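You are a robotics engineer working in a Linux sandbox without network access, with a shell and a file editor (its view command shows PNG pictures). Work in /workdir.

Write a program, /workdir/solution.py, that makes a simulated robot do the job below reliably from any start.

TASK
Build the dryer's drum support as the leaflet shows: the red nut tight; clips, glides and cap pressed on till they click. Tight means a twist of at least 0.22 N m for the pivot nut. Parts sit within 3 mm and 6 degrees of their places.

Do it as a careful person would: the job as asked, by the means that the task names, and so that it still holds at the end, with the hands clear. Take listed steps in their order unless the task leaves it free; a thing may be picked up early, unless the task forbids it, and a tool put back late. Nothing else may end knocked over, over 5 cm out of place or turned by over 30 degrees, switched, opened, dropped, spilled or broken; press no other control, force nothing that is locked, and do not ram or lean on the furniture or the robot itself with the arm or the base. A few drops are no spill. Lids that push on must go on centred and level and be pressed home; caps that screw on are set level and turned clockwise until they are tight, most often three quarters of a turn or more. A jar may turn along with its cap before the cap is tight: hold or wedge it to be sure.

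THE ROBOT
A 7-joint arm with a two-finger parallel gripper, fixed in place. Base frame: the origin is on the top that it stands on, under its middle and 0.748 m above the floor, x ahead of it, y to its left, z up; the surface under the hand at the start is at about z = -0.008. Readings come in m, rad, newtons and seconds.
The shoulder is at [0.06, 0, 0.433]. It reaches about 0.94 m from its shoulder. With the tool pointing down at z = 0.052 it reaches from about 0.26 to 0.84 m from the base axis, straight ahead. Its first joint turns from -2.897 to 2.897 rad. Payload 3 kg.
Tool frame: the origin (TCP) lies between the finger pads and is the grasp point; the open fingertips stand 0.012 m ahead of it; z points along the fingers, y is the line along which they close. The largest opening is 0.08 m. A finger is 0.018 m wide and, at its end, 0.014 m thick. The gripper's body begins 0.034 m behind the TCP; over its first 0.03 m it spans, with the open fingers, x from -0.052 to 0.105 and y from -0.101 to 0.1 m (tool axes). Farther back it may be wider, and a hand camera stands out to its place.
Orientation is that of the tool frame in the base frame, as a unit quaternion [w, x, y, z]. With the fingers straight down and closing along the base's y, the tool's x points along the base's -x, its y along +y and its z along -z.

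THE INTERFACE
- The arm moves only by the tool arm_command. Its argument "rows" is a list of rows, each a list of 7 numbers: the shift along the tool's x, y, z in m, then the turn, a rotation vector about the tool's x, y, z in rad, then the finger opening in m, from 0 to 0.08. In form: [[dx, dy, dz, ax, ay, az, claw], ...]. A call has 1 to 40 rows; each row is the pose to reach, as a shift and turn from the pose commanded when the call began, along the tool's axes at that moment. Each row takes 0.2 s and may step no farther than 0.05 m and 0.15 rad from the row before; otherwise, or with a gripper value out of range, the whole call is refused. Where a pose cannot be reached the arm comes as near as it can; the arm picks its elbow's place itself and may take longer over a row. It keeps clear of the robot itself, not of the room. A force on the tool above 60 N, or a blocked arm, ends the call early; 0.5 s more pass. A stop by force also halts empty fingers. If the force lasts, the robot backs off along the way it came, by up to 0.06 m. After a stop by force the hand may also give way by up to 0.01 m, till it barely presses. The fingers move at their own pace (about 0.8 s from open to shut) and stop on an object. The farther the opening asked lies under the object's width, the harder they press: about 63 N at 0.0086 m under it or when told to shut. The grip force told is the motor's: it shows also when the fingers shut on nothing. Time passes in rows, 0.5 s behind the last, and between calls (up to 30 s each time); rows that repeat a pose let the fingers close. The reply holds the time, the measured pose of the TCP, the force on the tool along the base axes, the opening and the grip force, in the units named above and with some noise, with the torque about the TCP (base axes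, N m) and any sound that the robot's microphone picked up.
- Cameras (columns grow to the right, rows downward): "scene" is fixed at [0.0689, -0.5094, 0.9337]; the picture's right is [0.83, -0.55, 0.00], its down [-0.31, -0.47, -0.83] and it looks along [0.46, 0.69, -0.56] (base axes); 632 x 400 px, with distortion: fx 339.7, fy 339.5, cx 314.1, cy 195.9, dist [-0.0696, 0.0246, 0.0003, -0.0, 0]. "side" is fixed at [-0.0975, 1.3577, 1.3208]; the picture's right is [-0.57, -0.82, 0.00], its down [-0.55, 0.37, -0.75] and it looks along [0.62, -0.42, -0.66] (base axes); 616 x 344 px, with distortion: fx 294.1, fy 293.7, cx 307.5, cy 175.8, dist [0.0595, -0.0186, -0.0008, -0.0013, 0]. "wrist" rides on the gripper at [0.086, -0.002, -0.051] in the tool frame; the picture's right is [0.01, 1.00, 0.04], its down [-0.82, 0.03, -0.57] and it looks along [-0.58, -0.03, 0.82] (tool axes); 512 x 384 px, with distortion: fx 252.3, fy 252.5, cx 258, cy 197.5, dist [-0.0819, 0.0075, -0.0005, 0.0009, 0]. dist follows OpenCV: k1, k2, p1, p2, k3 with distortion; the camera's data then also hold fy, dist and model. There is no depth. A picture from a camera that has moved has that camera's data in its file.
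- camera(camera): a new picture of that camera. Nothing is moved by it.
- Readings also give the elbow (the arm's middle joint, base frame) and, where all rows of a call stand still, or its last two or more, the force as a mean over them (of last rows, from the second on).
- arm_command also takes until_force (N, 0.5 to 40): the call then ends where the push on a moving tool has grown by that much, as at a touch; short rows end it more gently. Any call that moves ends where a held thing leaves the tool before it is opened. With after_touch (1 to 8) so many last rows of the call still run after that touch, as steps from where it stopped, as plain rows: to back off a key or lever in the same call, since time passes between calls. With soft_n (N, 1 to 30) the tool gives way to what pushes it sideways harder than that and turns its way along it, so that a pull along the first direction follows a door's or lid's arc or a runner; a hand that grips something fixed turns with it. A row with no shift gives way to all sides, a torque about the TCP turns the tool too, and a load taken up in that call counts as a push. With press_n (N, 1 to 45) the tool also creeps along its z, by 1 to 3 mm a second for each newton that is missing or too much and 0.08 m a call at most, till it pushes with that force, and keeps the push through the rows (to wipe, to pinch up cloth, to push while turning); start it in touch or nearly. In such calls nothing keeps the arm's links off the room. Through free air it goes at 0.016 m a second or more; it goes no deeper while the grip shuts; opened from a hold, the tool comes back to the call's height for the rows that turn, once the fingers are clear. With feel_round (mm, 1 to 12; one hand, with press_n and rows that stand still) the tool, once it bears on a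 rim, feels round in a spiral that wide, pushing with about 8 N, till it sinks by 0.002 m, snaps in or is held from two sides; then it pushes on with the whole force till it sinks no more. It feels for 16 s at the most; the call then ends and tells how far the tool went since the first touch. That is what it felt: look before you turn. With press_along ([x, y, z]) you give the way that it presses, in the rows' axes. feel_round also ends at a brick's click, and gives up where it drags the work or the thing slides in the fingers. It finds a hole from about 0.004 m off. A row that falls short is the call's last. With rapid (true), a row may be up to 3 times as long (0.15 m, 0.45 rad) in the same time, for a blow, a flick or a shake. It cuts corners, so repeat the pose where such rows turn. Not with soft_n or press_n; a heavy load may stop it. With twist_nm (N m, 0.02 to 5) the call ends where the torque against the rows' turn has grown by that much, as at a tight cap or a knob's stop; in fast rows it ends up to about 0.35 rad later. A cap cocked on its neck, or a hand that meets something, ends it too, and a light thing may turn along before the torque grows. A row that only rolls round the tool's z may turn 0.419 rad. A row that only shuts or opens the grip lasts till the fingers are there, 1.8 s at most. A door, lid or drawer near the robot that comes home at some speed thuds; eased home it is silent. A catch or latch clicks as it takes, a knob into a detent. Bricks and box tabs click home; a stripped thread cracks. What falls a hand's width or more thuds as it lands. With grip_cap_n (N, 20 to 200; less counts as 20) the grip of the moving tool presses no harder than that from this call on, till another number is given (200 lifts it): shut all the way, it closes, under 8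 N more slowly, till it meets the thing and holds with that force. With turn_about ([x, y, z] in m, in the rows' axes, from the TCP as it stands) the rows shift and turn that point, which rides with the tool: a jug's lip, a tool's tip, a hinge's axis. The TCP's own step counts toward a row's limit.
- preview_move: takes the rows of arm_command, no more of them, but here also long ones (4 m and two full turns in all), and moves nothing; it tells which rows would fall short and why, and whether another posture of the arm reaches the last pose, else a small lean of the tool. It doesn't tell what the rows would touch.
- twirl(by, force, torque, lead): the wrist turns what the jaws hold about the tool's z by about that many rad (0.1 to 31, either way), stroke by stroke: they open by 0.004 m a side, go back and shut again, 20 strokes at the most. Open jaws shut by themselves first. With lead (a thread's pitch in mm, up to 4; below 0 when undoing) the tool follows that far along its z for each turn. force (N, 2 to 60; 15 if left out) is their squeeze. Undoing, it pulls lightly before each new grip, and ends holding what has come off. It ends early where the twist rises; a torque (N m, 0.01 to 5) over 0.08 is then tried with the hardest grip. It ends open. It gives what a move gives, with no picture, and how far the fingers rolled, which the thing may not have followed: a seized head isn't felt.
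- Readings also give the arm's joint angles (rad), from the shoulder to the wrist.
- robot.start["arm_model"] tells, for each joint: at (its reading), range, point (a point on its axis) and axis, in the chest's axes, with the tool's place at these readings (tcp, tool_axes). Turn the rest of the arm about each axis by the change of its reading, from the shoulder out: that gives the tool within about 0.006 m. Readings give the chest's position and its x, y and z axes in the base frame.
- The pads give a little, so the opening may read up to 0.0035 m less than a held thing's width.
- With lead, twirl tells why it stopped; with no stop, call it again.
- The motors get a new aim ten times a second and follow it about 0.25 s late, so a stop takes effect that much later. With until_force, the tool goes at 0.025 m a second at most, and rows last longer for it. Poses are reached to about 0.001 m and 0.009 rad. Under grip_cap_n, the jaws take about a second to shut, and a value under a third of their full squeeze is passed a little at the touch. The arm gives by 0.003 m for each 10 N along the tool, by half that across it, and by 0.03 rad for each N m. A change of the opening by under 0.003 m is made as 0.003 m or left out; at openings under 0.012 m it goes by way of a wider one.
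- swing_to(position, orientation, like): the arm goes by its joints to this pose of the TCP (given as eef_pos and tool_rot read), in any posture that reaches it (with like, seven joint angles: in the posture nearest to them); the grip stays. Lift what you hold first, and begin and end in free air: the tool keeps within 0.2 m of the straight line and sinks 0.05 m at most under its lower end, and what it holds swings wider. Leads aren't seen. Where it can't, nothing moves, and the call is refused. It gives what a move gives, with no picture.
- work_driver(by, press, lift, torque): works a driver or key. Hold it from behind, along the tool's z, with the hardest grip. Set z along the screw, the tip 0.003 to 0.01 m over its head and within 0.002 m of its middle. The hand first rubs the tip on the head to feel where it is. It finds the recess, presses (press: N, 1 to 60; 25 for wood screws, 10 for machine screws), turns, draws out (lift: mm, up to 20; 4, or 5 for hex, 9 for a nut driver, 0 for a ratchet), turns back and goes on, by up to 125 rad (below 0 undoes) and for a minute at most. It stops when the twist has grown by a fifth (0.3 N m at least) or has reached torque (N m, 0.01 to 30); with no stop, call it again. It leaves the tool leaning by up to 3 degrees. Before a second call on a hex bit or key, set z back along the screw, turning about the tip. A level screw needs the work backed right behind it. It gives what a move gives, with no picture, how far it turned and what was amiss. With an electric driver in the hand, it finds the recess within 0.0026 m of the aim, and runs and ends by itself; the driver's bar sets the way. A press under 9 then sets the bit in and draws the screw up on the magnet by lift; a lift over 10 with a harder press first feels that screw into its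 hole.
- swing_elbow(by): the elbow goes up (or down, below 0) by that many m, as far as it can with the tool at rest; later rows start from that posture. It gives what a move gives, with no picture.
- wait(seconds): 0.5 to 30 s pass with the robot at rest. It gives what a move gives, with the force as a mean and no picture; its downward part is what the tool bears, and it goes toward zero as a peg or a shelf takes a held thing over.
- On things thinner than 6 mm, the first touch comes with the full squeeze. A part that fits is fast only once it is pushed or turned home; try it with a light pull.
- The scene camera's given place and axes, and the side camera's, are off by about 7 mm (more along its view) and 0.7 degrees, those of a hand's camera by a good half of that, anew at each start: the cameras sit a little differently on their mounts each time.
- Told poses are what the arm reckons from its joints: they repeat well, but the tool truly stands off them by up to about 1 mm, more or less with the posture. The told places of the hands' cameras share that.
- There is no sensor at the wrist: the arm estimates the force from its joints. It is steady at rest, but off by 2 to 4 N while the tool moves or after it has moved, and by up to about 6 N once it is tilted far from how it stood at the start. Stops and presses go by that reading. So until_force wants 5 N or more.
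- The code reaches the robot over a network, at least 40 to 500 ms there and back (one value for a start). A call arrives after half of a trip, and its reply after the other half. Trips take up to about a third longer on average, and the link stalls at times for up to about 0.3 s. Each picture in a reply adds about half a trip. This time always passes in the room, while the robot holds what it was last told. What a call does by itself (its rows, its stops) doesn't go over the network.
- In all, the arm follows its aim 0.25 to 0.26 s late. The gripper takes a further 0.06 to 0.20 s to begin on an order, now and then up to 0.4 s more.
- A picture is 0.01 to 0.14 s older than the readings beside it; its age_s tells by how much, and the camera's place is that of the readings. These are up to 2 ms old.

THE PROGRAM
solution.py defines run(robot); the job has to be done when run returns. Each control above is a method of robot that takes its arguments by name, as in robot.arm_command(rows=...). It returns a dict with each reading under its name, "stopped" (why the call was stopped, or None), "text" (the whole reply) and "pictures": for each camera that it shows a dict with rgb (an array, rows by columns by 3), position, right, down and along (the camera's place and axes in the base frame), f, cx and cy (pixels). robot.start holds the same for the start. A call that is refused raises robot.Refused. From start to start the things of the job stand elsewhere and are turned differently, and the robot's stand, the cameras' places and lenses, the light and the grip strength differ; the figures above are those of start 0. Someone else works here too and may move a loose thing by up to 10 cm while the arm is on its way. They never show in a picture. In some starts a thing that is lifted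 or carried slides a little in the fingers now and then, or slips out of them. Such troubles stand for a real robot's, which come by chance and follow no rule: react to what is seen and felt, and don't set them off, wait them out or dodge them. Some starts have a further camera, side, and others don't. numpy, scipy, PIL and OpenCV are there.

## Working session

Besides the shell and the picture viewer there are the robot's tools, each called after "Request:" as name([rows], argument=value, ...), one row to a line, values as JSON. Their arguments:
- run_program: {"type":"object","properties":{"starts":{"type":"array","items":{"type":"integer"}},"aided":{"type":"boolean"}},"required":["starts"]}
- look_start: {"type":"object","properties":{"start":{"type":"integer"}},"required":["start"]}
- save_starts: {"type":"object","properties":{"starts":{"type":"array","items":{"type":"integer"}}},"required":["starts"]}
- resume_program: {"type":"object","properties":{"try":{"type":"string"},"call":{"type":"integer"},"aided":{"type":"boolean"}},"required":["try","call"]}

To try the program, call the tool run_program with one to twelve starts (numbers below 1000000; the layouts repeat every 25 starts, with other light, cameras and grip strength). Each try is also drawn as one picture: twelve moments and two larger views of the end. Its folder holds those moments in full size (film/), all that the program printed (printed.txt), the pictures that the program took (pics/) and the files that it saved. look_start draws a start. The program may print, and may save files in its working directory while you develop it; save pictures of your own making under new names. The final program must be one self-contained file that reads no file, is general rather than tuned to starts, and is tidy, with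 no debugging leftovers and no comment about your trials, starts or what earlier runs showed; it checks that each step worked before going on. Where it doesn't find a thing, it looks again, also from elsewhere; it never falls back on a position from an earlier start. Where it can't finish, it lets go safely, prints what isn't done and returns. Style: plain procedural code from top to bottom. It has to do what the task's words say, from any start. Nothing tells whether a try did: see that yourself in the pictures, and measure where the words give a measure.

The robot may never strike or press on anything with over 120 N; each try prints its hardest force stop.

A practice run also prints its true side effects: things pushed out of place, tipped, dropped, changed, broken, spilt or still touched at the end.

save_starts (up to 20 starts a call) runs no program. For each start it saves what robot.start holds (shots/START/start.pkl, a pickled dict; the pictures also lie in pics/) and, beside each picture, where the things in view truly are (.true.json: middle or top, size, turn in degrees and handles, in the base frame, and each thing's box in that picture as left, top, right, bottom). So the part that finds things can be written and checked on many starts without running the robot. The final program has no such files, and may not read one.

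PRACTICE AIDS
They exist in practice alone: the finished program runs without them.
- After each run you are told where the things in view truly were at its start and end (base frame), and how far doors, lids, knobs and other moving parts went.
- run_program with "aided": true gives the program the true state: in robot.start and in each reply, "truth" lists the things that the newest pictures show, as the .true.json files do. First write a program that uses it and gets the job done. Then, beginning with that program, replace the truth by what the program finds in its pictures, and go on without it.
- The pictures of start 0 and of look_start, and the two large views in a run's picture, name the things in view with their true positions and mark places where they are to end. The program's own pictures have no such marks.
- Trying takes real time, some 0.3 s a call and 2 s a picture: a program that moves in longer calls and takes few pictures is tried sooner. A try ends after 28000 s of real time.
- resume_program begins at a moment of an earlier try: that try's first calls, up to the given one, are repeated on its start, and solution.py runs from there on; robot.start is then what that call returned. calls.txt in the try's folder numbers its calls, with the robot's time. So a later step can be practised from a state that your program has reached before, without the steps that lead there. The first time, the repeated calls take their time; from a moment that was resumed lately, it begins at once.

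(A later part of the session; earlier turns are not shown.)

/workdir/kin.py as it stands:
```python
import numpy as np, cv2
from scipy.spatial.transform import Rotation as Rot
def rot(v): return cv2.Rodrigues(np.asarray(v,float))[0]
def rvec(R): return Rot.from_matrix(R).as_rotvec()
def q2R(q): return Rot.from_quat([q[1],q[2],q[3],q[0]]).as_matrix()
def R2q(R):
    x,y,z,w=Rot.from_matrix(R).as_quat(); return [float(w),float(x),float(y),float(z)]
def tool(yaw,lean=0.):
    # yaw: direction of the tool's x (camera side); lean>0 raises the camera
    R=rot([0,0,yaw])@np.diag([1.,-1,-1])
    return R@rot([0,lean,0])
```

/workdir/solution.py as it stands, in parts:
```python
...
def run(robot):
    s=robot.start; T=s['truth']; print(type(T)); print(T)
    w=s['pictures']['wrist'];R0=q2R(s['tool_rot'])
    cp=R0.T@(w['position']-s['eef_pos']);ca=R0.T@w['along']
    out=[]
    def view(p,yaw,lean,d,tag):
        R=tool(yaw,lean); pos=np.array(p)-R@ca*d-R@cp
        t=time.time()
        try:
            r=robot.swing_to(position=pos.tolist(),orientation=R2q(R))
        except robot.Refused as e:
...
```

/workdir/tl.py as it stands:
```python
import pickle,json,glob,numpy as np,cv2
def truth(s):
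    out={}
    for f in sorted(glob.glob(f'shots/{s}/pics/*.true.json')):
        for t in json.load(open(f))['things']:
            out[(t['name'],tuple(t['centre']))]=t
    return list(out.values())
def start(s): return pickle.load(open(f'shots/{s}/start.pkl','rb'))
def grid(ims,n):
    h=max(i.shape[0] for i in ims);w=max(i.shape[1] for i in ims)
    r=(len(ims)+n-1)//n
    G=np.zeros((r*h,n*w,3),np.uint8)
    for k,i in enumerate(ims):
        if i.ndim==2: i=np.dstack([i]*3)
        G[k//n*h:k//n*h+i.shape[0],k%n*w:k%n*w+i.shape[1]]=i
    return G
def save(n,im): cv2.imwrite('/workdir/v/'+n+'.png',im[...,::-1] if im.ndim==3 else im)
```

View /workdir/v/a.png

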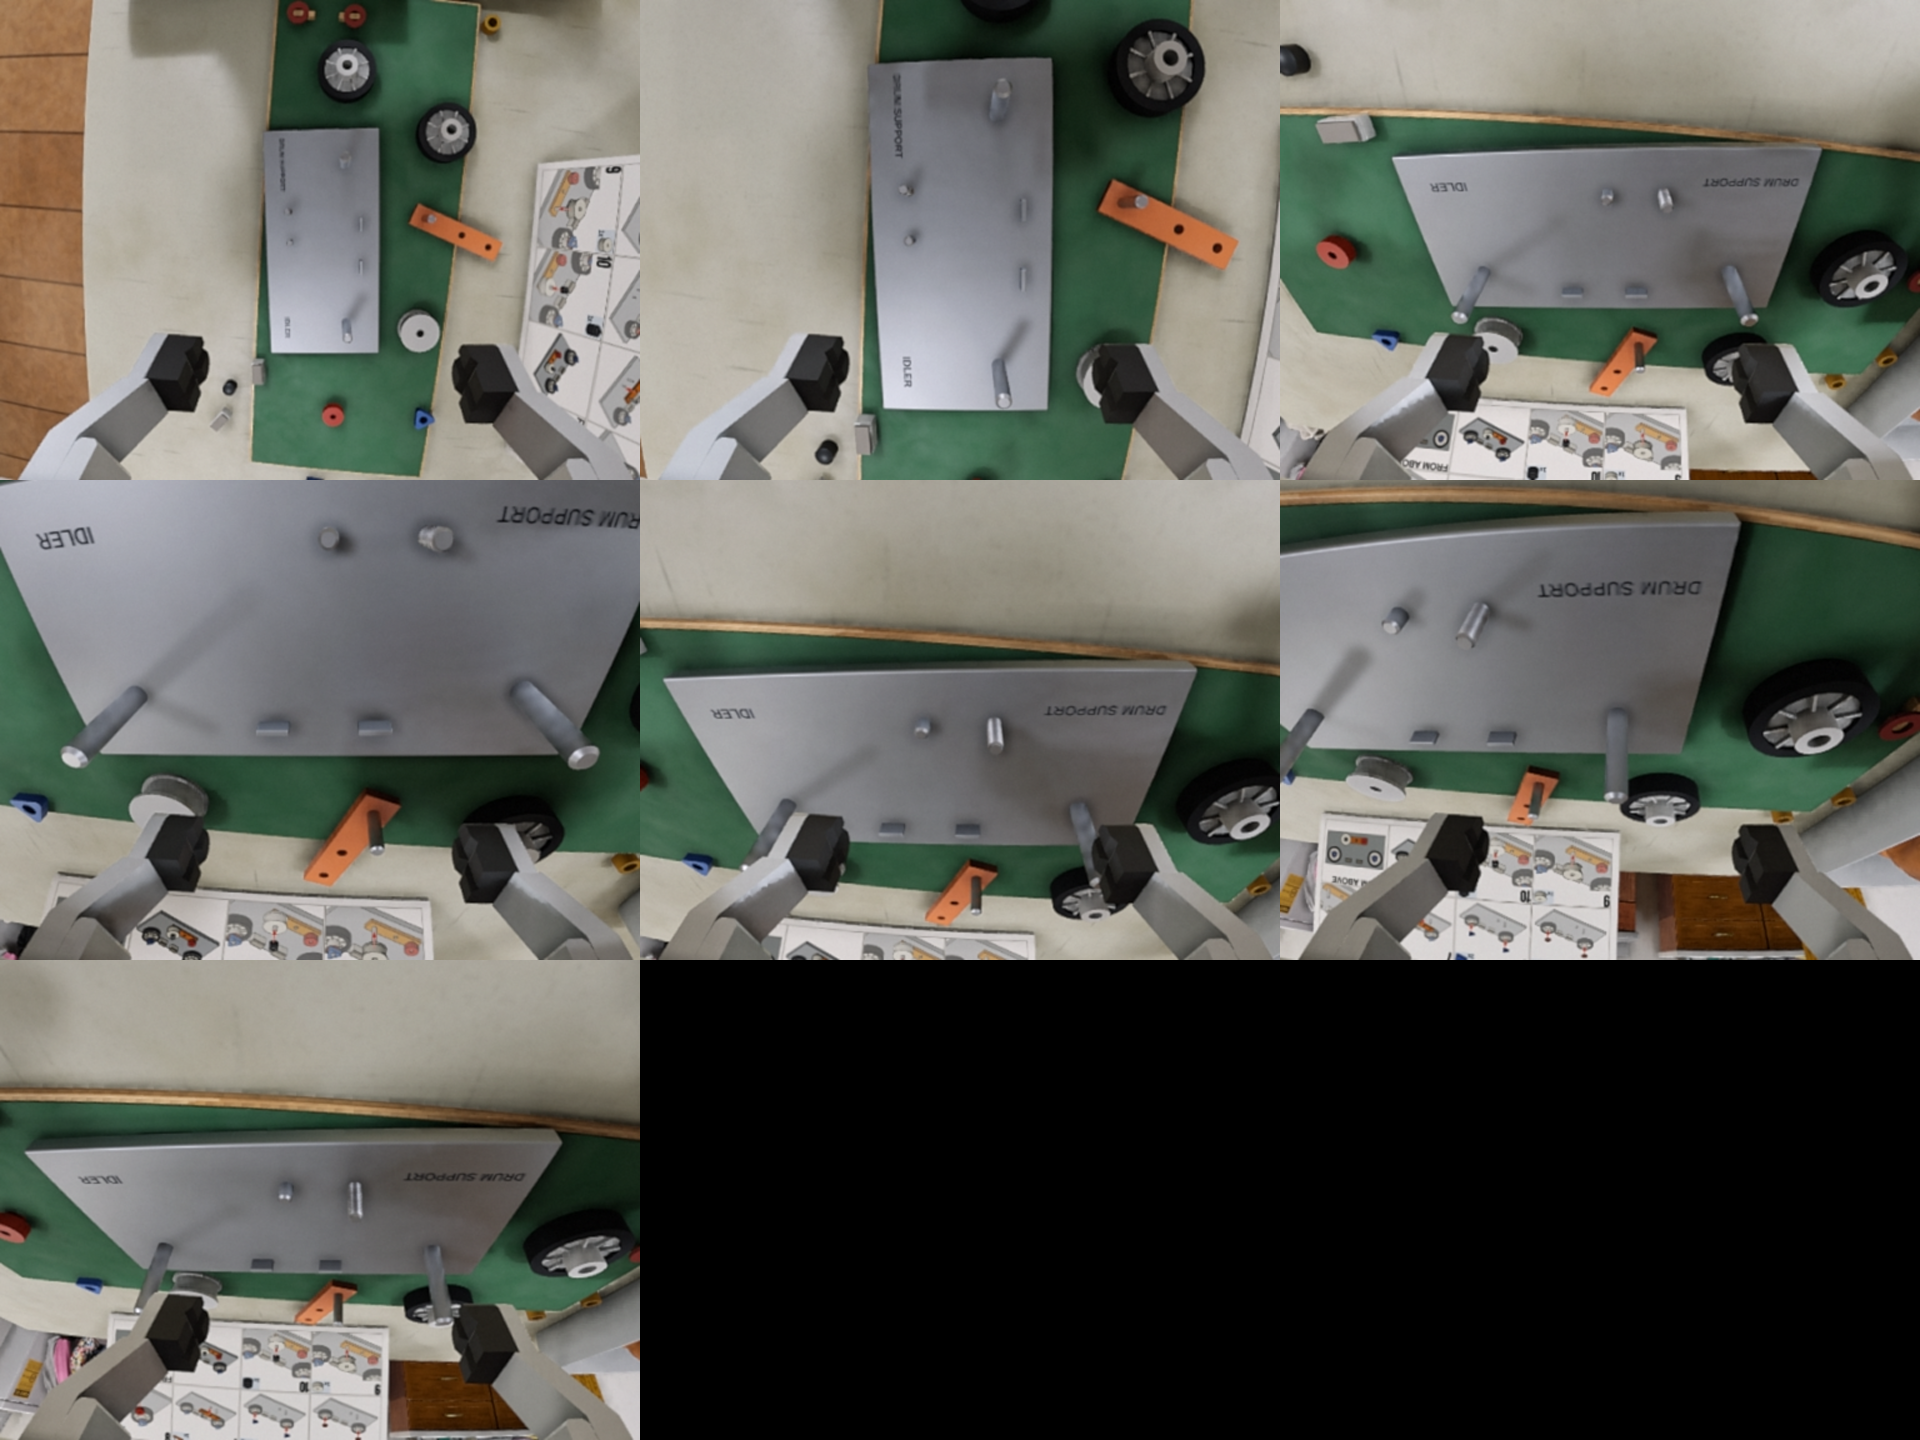

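View /workdir/v/b.png

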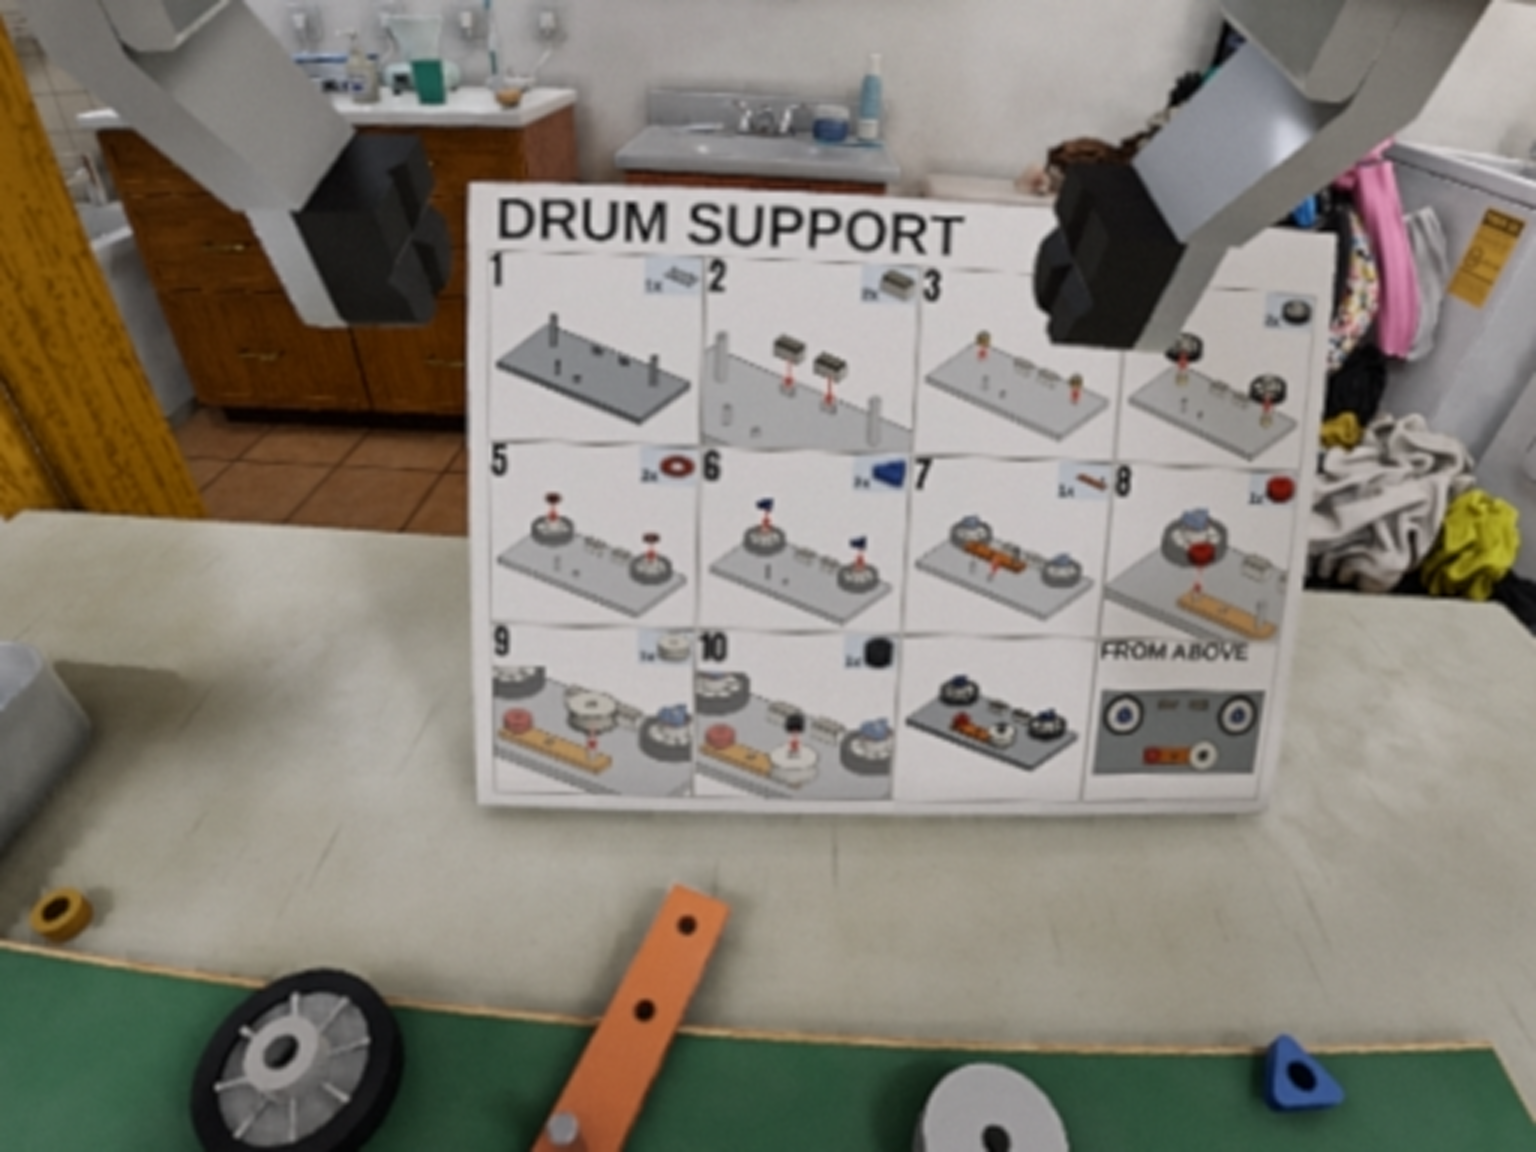

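View /workdir/v/c.png

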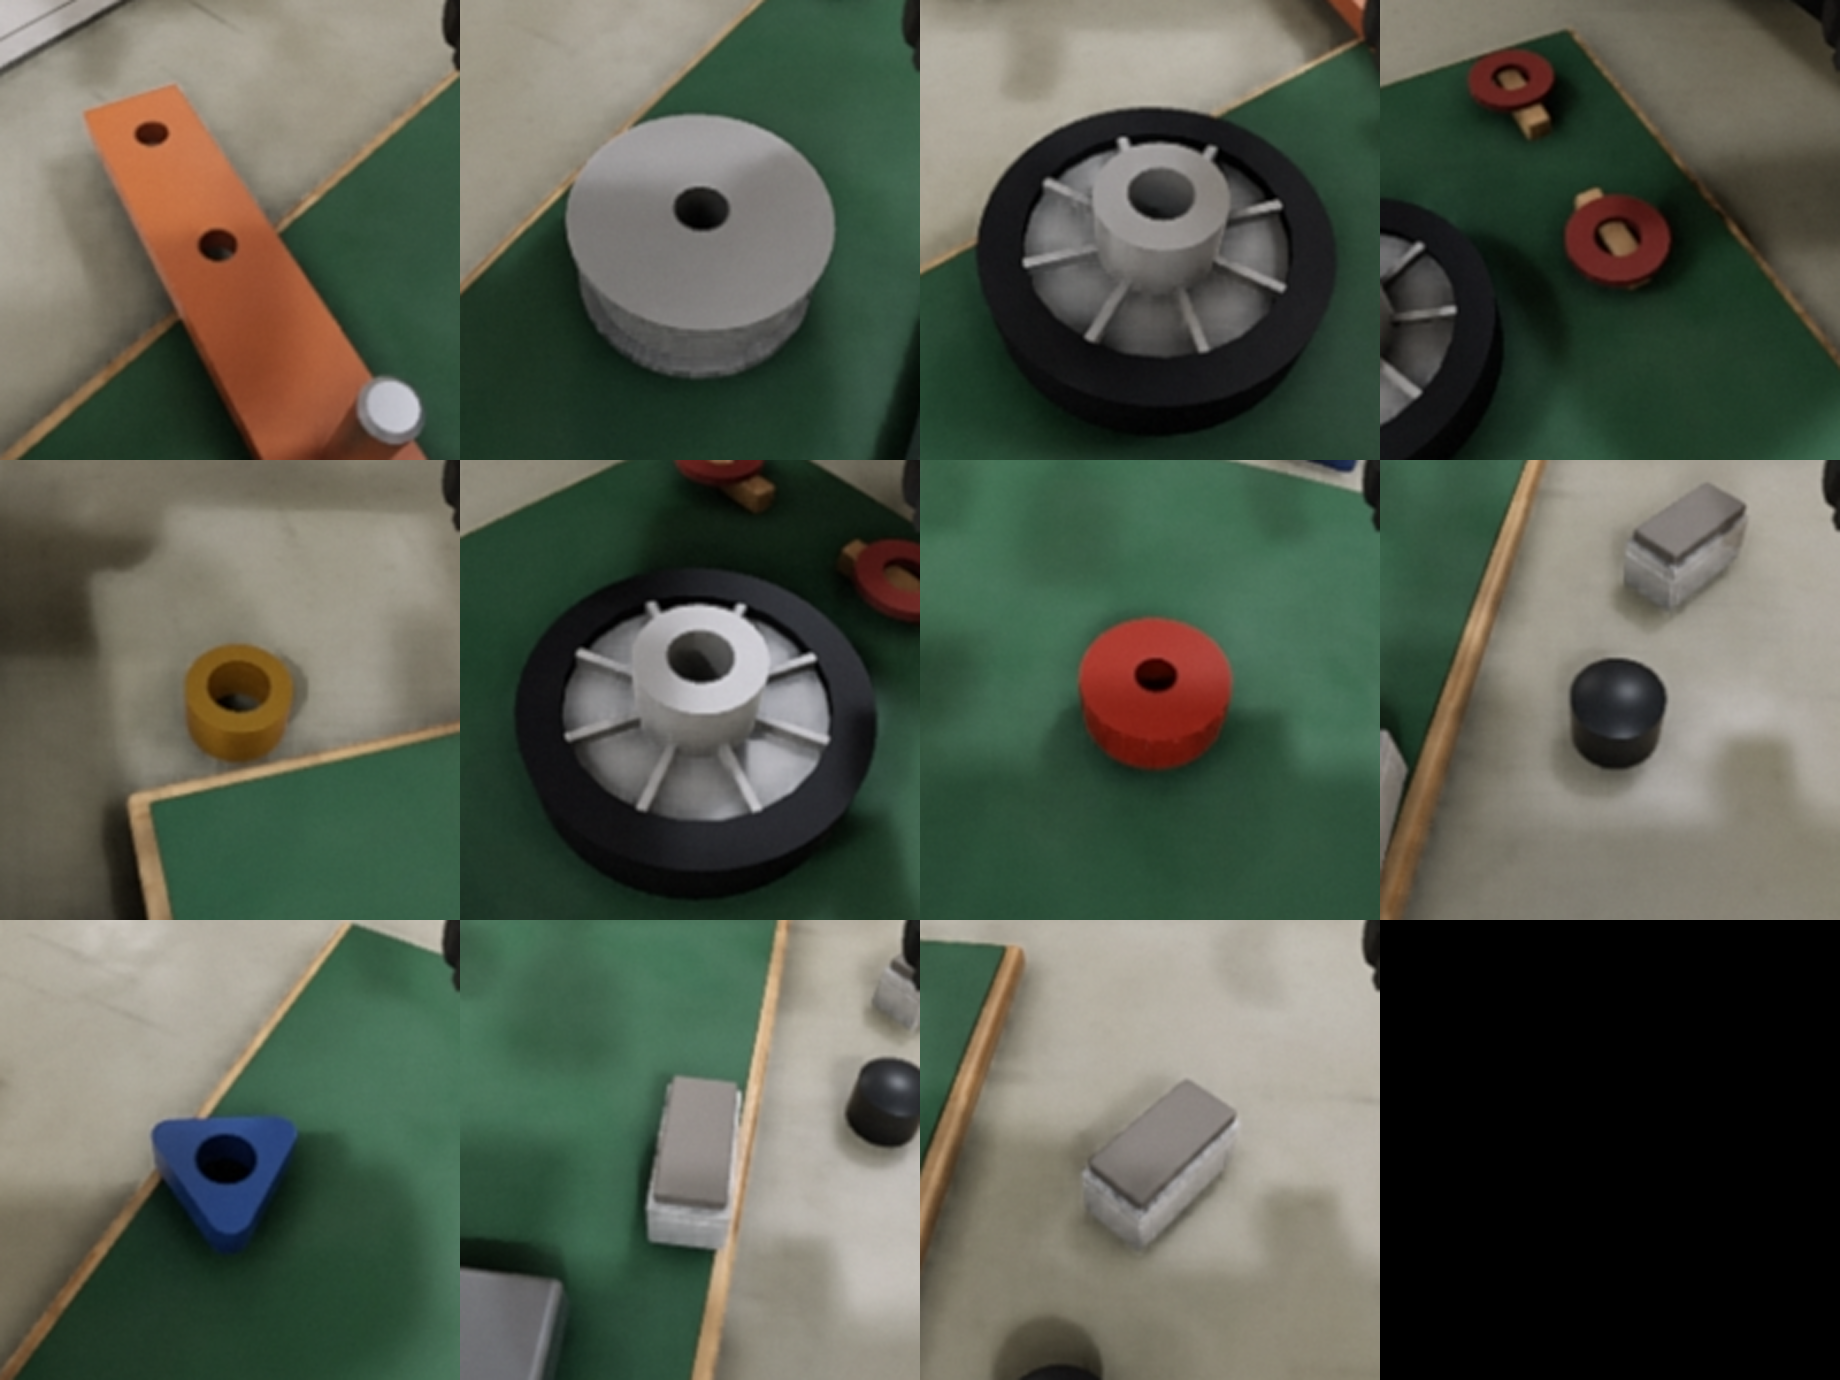

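```bash
cd /workdir
cat >> tl.py <<'E'
def proj(c,P):
    P=np.asarray(P,float);Rc=np.array([c['right'],c['down'],c['along']])
    X=(P-c['position'])@Rc.T
    x=X[...,0]/X[...,2];y=X[...,1]/X[...,2];r=x*x+y*y;k1,k2,p1,p2,_=c['dist'];g=1+k1*r+k2*r*r
    return np.stack([c['f']*(x*g+2*p1*x*y+p2*(r+2*x*x))+c['cx'],c['fy']*(y*g+p1*(r+2*y*y)+2*p2*x*y)+c['cy']],-1)
E
cat > leaf.py <<'E'
from tl import *
from kin import *
from scipy.optimize import minimize
def rect(c,p,n=420):
    x,y,yaw,z=p
    u,v=np.meshgrid(np.linspace(-.21,.21,n),np.linspace(.297,0,int(n*.707)))
    a=np.radians(62)
    L=np.stack([u,-.0965+v*np.cos(a),v*np.sin(a)+.002],-1)@rot([0,0,yaw]).T+[x,y,z]
    m=proj(c,L).astype(np.float32)
    return cv2.remap(c['rgb'],m[...,0],m[...,1],cv2.INTER_CUBIC)
ref=rect(start(5)['pictures']['scene'],(.603,-.327,np.radians(-145),0))
g=lambda im,s:cv2.GaussianBlur(im.mean(2).astype(np.float32),(0,0),s)
r0=cv2.resize(ref,(80,56),interpolation=cv2.INTER_AREA)
ims=[]
for s in list(range(27))+[50]:
    T=truth(s);d=start(s);z=min(t['foot_top_z'][0] for t in T if 'size' in t and not t['tilt'])
    L=[t for t in T if 'leaflet' in t['name']];B=[t for t in T if 'board' in t['name']]
    if L: p0=[*L[0]['centre'][:2],np.radians(L[0]['yaw']),z]
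    elif B:
        a=np.radians(B[0]['yaw']);p0=[*(np.array(B[0]['centre'])+rot([0,0,a])@[0,.35,0])[:2],a,z]
    else: 
        t=[t for t in T if 'bracket' in t['name']][0];a=np.radians(t['yaw']);p0=[*(np.array(t['centre'])+rot([0,0,a])@[0,.38,0])[:2],a,z]
    best=None
    for cn in ('scene','wrist'):
        c=d['pictures'][cn]
        f=lambda p,sg:-np.nan_to_num(np.corrcoef(g(rect(c,[*p,z],80),sg).ravel(),g(r0,sg).ravel())[0,1])
        rs=np.random.RandomState(0)
        C=sorted([np.array(p0[:3])+rs.randn(3)*[.04,.03,.12] for _ in range(500)],key=lambda p:f(p,2))[:3]
        for p in C:
            o=minimize(f,p,args=(1.2,),method='Nelder-Mead')
            if best is None or o.fun<best[0]: best=(o.fun,o.x,c)
    p=best[1]
    if B: print(s,round(best[0],2),(rot([0,0,-a])@(np.r_[p[:2],0]-B[0]['centre']))[:2].round(3),round(np.degrees(p[2]-a)),B[0]['size'])
    im=rect(best[2],[*p,z],380);cv2.putText(im,str(s),(330,20),0,.7,(255,0,0),2);ims.append(im)
save('a',grid(ims,5))
E
python3 leaf.py 2>/dev/null
```

```text
0 -0.23 [-0.051  0.327] 4 [0.67, 0.264, 0.017]
1 -0.79 [-0.031  0.342] 6 [0.676, 0.263, 0.017]
3 -0.26 [0.013 0.187] -3 [0.714, 0.27, 0.018]
4 -0.36 [0.017 0.373] -20 [0.692, 0.268, 0.017]
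8 -0.68 [-0.071  0.306] 0 [0.716, 0.267, 0.017]
9 -0.24 [0.018 0.223] -4 [0.713, 0.268, 0.017]
10 -0.27 [-0.058  0.358] -2 [0.694, 0.275, 0.017]
11 -0.27 [0.06  0.371] -5 [0.703, 0.28, 0.017]
15 -0.72 [-0.026  0.338] -8 [0.674, 0.278, 0.017]
16 -0.57 [-0.07   0.282] -10 [0.701, 0.267, 0.018]
18 -0.7 [-0.093  0.315] -2 [0.665, 0.264, 0.018]
19 -0.33 [0.079 0.275] -15 [0.683, 0.279, 0.018]
21 -0.63 [0.052 0.33 ] -3 [0.681, 0.278, 0.018]
22 -0.78 [-0.108  0.331] 0 [0.684, 0.264, 0.018]
25 -0.41 [0.088 0.342] 4 [0.67, 0.264, 0.017]
```

View /workdir/v/a.png

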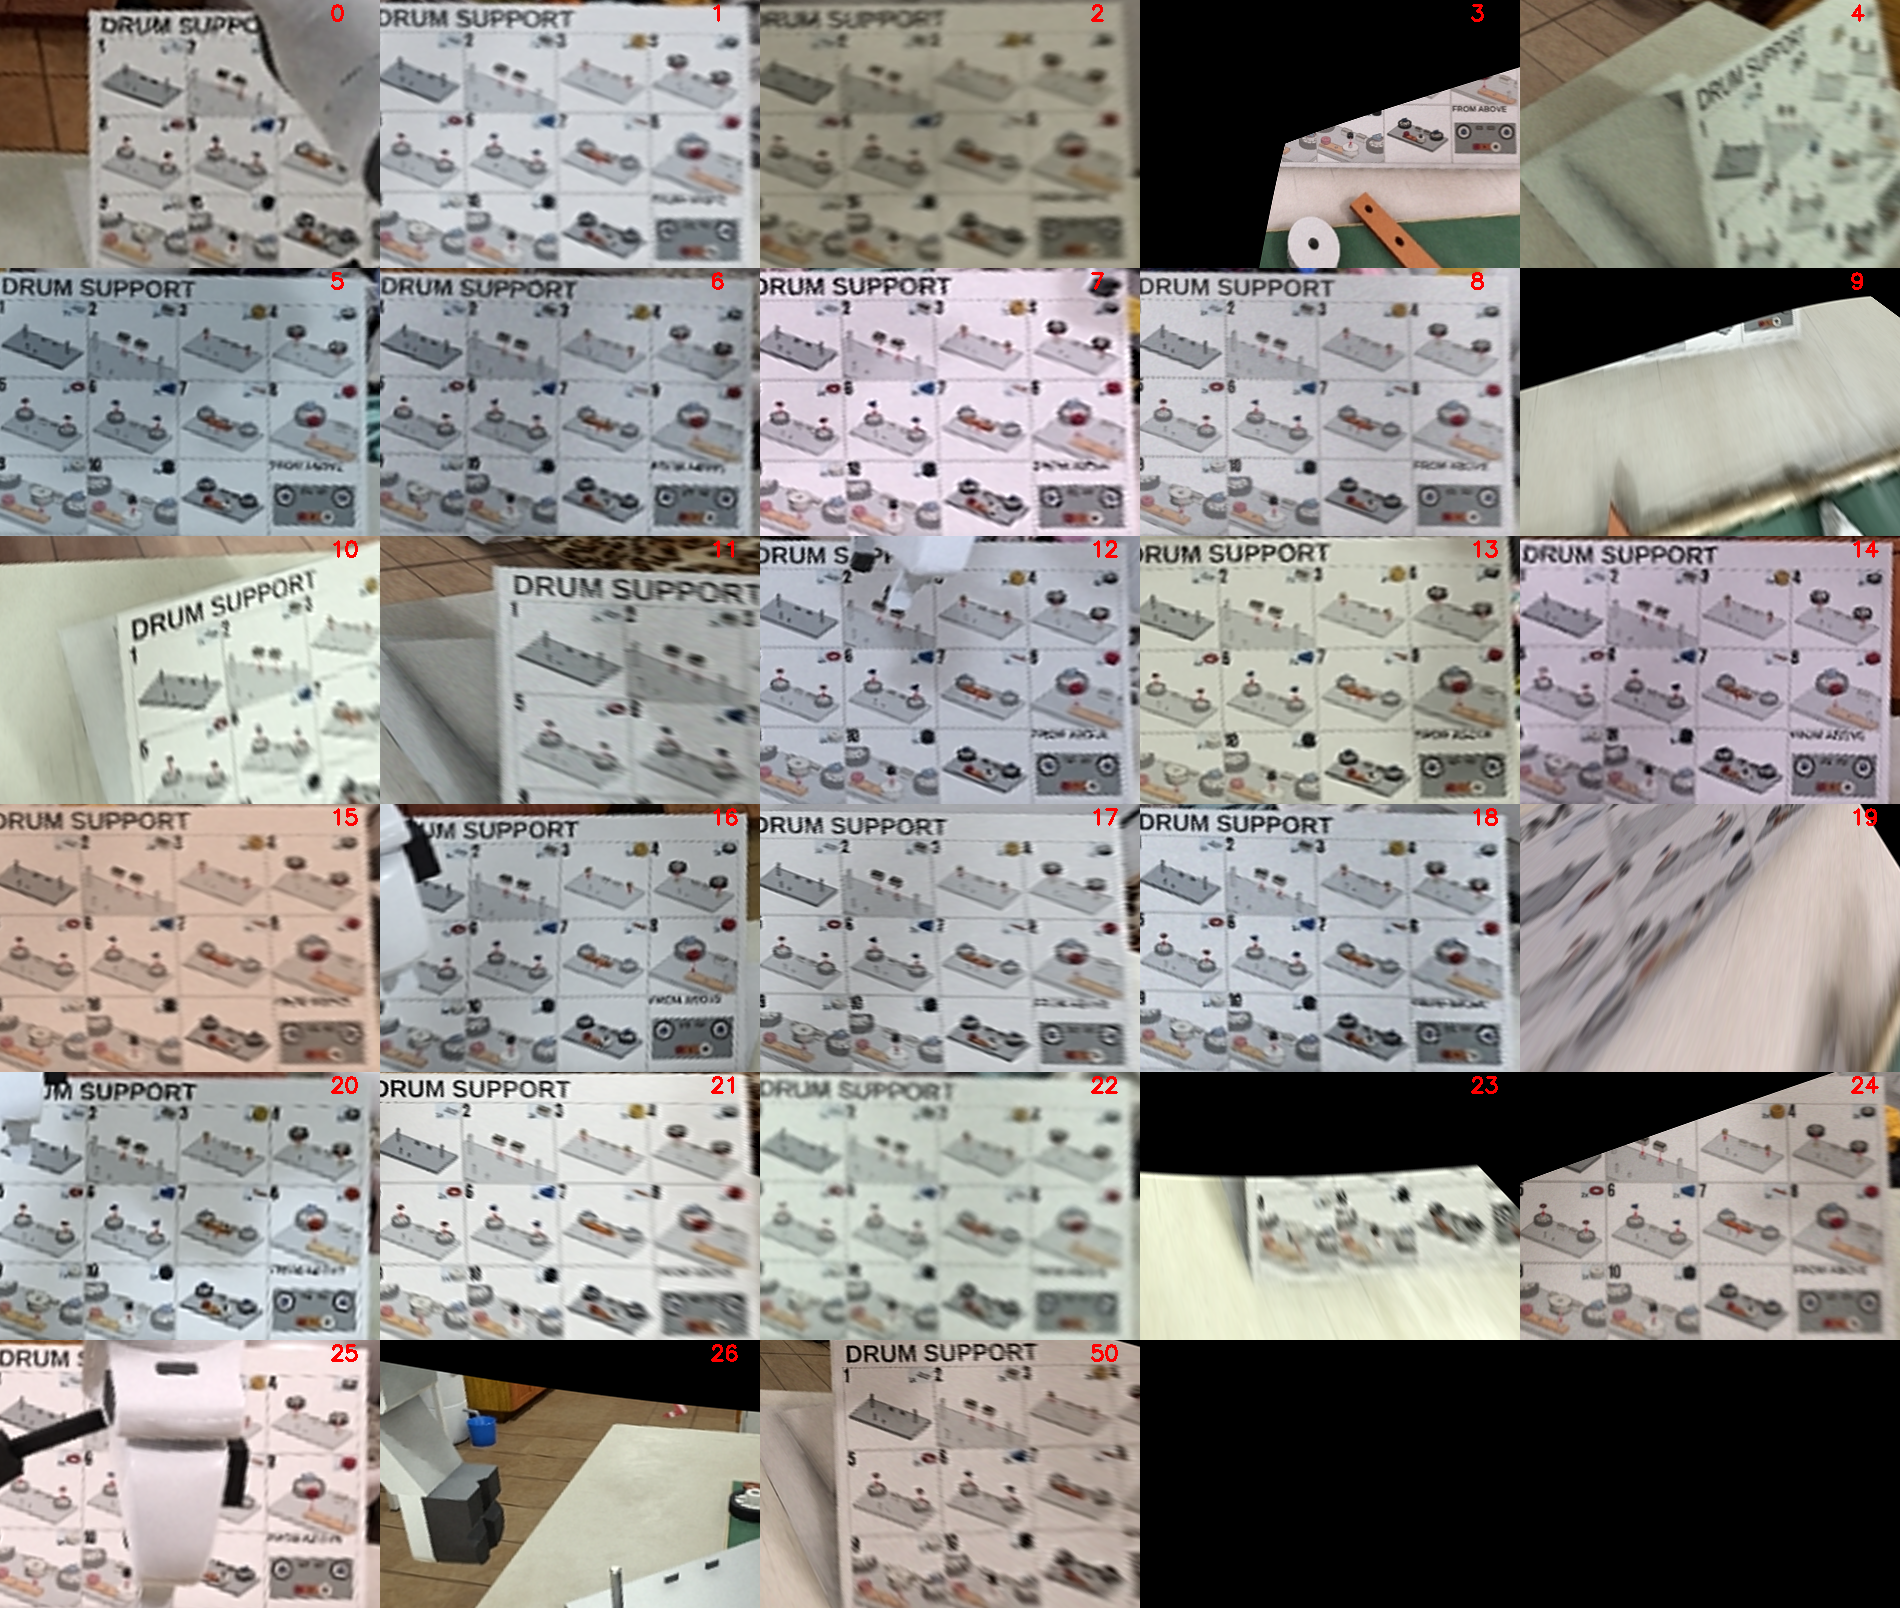

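```bash
cd /workdir
cat kin.py > solution.py; cat >> solution.py <<'E'
import pickle,time
def run(robot):
    s=robot.start; T=s['truth']
    w=s['pictures']['wrist'];R0=q2R(s['tool_rot']);sc=s['pictures']['scene']
    cp=R0.T@(w['position']-s['eef_pos']);ca=R0.T@w['along']
    out=[]
    def go(pos,R,tag,cam):
        try:
            r=robot.swing_to(position=list(pos),orientation=R2q(R))
        except robot.Refused as e:
            print(tag,'refused',e);return
        r=robot.wait(seconds=.5)
        out.append((tag,r,robot.camera(camera=cam)))
    def view(p,yaw,lean,d,tag):
        R=tool(yaw,lean); go(np.array(p)-R@ca*d-R@cp,R,tag,'wrist')
    robot.arm_command(rows=[[0,0,-0.04*k,0,0,0,0.08] for k in (1,2,3)])
    a=np.arctan2(sc['along'][1],sc['along'][0]);h=np.array([np.cos(a),np.sin(a),0])
    p=sc['position']+h*.36+[0,0,-.26]
    for k in (-1,0,1):
        R=rot(np.cross([0,0,1],h)*.5)@tool(a+np.pi/2+k*np.pi/2)
        go(sc['position']+sc['along']*.33+R[:,2]*.11,R,'hand','scene')
    for k in (0,-1):
        R=rot(np.cross([0,0,1],h)*.5)@tool(a+np.pi/2+k*np.pi/2)
        go(sc['position']+sc['along']*.2+R[:,2]*.01,R,'finger','scene')
    for g in (.03,0):
        r=robot.arm_command(rows=[[0,0,0,0,0,0,g]]*2);out.append(('gap',r,robot.camera(camera='scene')));out.append(('gap',r,robot.camera(camera='wrist')))
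    robot.arm_command(rows=[[0,0,0,0,0,0,.08]])
    view([.15,-.1,.1],-.7,.1,.36,'plate')
    view([.15,0,.1],0,-.1,.36,'plate')
    view([.15,.1,.1],.7,.1,.36,'plate')
    view([.05,.33,.05],.3,0,.42,'basket')
    view([.02,.36,.05],1.4,.4,.42,'basket')
    view([.3,0,.05],0,.3,.42,'x')
    view([.15,-.1,.05],-.5,-.5,.3,'plate')
    pickle.dump(out,open('ex1.pkl','wb'))
E
```

```text
(no output)
```

Request:
run_program(starts=[25], aided=true)

```text
start 25: the program ran to its end; ended at 52 s after 42 calls; force stops 0; side effects: none; picture: runs/004_start25/film.png
truly, at the start (base frame, m): drum support bracket middle [0.474, 0.164, 0.035], turned 2.0 degrees; idler arm middle [0.455, 0.336, 0.021], turned -112.0 degrees; idler pulley middle [0.585, 0.293, 0.012], turned -125.0 degrees; brass spacer middle [0.145, 0.327, -0.002], turned -37.0 degrees; drum roller middle [0.33, 0.315, 0.016], turned -158.0 degrees; fiber washer middle [0.187, 0.198, 0.01], turned 169.0 degrees; brass spacer middle [0.185, 0.376, -0.002], turned -35.0 degrees; drum roller middle [0.257, 0.19, 0.016], turned -113.0 degrees; fiber washer middle [0.183, 0.128, 0.01], turned -171.0 degrees; pivot nut middle [0.712, 0.183, 0.01], turned 32.0 degrees; axle cap middle [0.687, 0.032, 0.0], turned -13.0 degrees; triangle clip middle [0.722, 0.309, 0.006], turned -121.0 degrees; drum glide middle [0.653, 0.078, 0.01], turned -179.0 degrees; triangle clip middle [0.852, 0.157, -0.004], turned -101.0 degrees; drum glide middle [0.739, 0.017, 0.001], turned 140.0 degrees; green work board middle [0.485, 0.209, 0.0], turned -4.0 degrees
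truly, at the end (base frame, m): drum support bracket middle [0.474, 0.164, 0.035], turned 2.0 degrees; idler arm middle [0.455, 0.336, 0.021], turned -112.0 degrees; idler pulley middle [0.585, 0.293, 0.012], turned -125.0 degrees; brass spacer middle [0.145, 0.327, -0.002], turned -37.0 degrees; drum roller middle [0.33, 0.315, 0.016], turned -158.0 degrees; fiber washer middle [0.187, 0.198, 0.01], turned 169.0 degrees; brass spacer middle [0.185, 0.376, -0.002], turned -35.0 degrees; drum roller middle [0.257, 0.19, 0.016], turned -113.0 degrees; fiber washer middle [0.183, 0.128, 0.01], turned -171.0 degrees; pivot nut middle [0.712, 0.183, 0.01], turned 32.0 degrees; axle cap middle [0.687, 0.032, 0.0], turned -13.0 degrees; triangle clip middle [0.722, 0.309, 0.006], turned -121.0 degrees; drum glide middle [0.653, 0.078, 0.01], turned -179.0 degrees; triangle clip middle [0.852, 0.157, -0.004], turned -101.0 degrees; drum glide middle [0.739, 0.017, 0.001], turned 140.0 degrees
plate refused it found no way there; nothing moved
```

```bash
cd /workdir && cat > t1.py <<'E'
from tl import *
from kin import *
o=pickle.load(open('runs/004_start25/ex1.pkl','rb'))
ims=[]
def plane(c,O,U,V,ur,vr,res,step):
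    u,v=np.meshgrid(np.arange(*ur,res),np.arange(*vr,res))
    m=proj(c,O+u[...,None]*U+v[...,None]*V).astype(np.float32)
    im=cv2.remap(c['rgb'],m[...,0],m[...,1],cv2.INTER_CUBIC)
    for a in np.arange(np.ceil(ur[0]/step)*step,ur[1],step):
        for b in np.arange(np.ceil(vr[0]/step)*step,vr[1],step):
            cv2.circle(im,(int(round((a-ur[0])/res)),int(round((b-vr[0])/res))),1,(255,0,0) if abs(a)<1e-6 or abs(b)<1e-6 else (0,255,255),-1)
    return im
if __name__=='__main__':
  for k in (0,1,2):
    t,r,c=o[k];R=q2R(r['tool_rot']);c=c['pictures']['scene']
    ims.append(plane(c,np.array(r['eef_pos']),R[:,0 if k==1 else 1],R[:,2],(-.14,.14),(-.3,.04),.0005,.02))
  for k in (3,4,7):
    t,r,c=o[k];R=q2R(r['tool_rot']);c=c['pictures']['scene']
    ims.append(plane(c,np.array(r['eef_pos']),R[:,0 if k==3 else 1],R[:,2],(-.07,.07),(-.08,.03),.00025,.01))
  save('a',np.vstack([np.hstack([i[:,:560] for i in ims[:3]]),np.hstack([i[:440,:560] for i in ims[3:]])]))
  save('b',grid([c['pictures']['wrist']['rgb'] for t,r,c in o if 'wrist' in c['pictures']],3))
  print([r['finger_gap'] for t,r,c in o])
E
python3 t1.py
```

```text
[0.08, 0.08, 0.08, 0.08, 0.08, 0.0298, 0.0298, 0.0, 0.0, 0.08, 0.08, 0.08, 0.08, 0.08, 0.08]
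```

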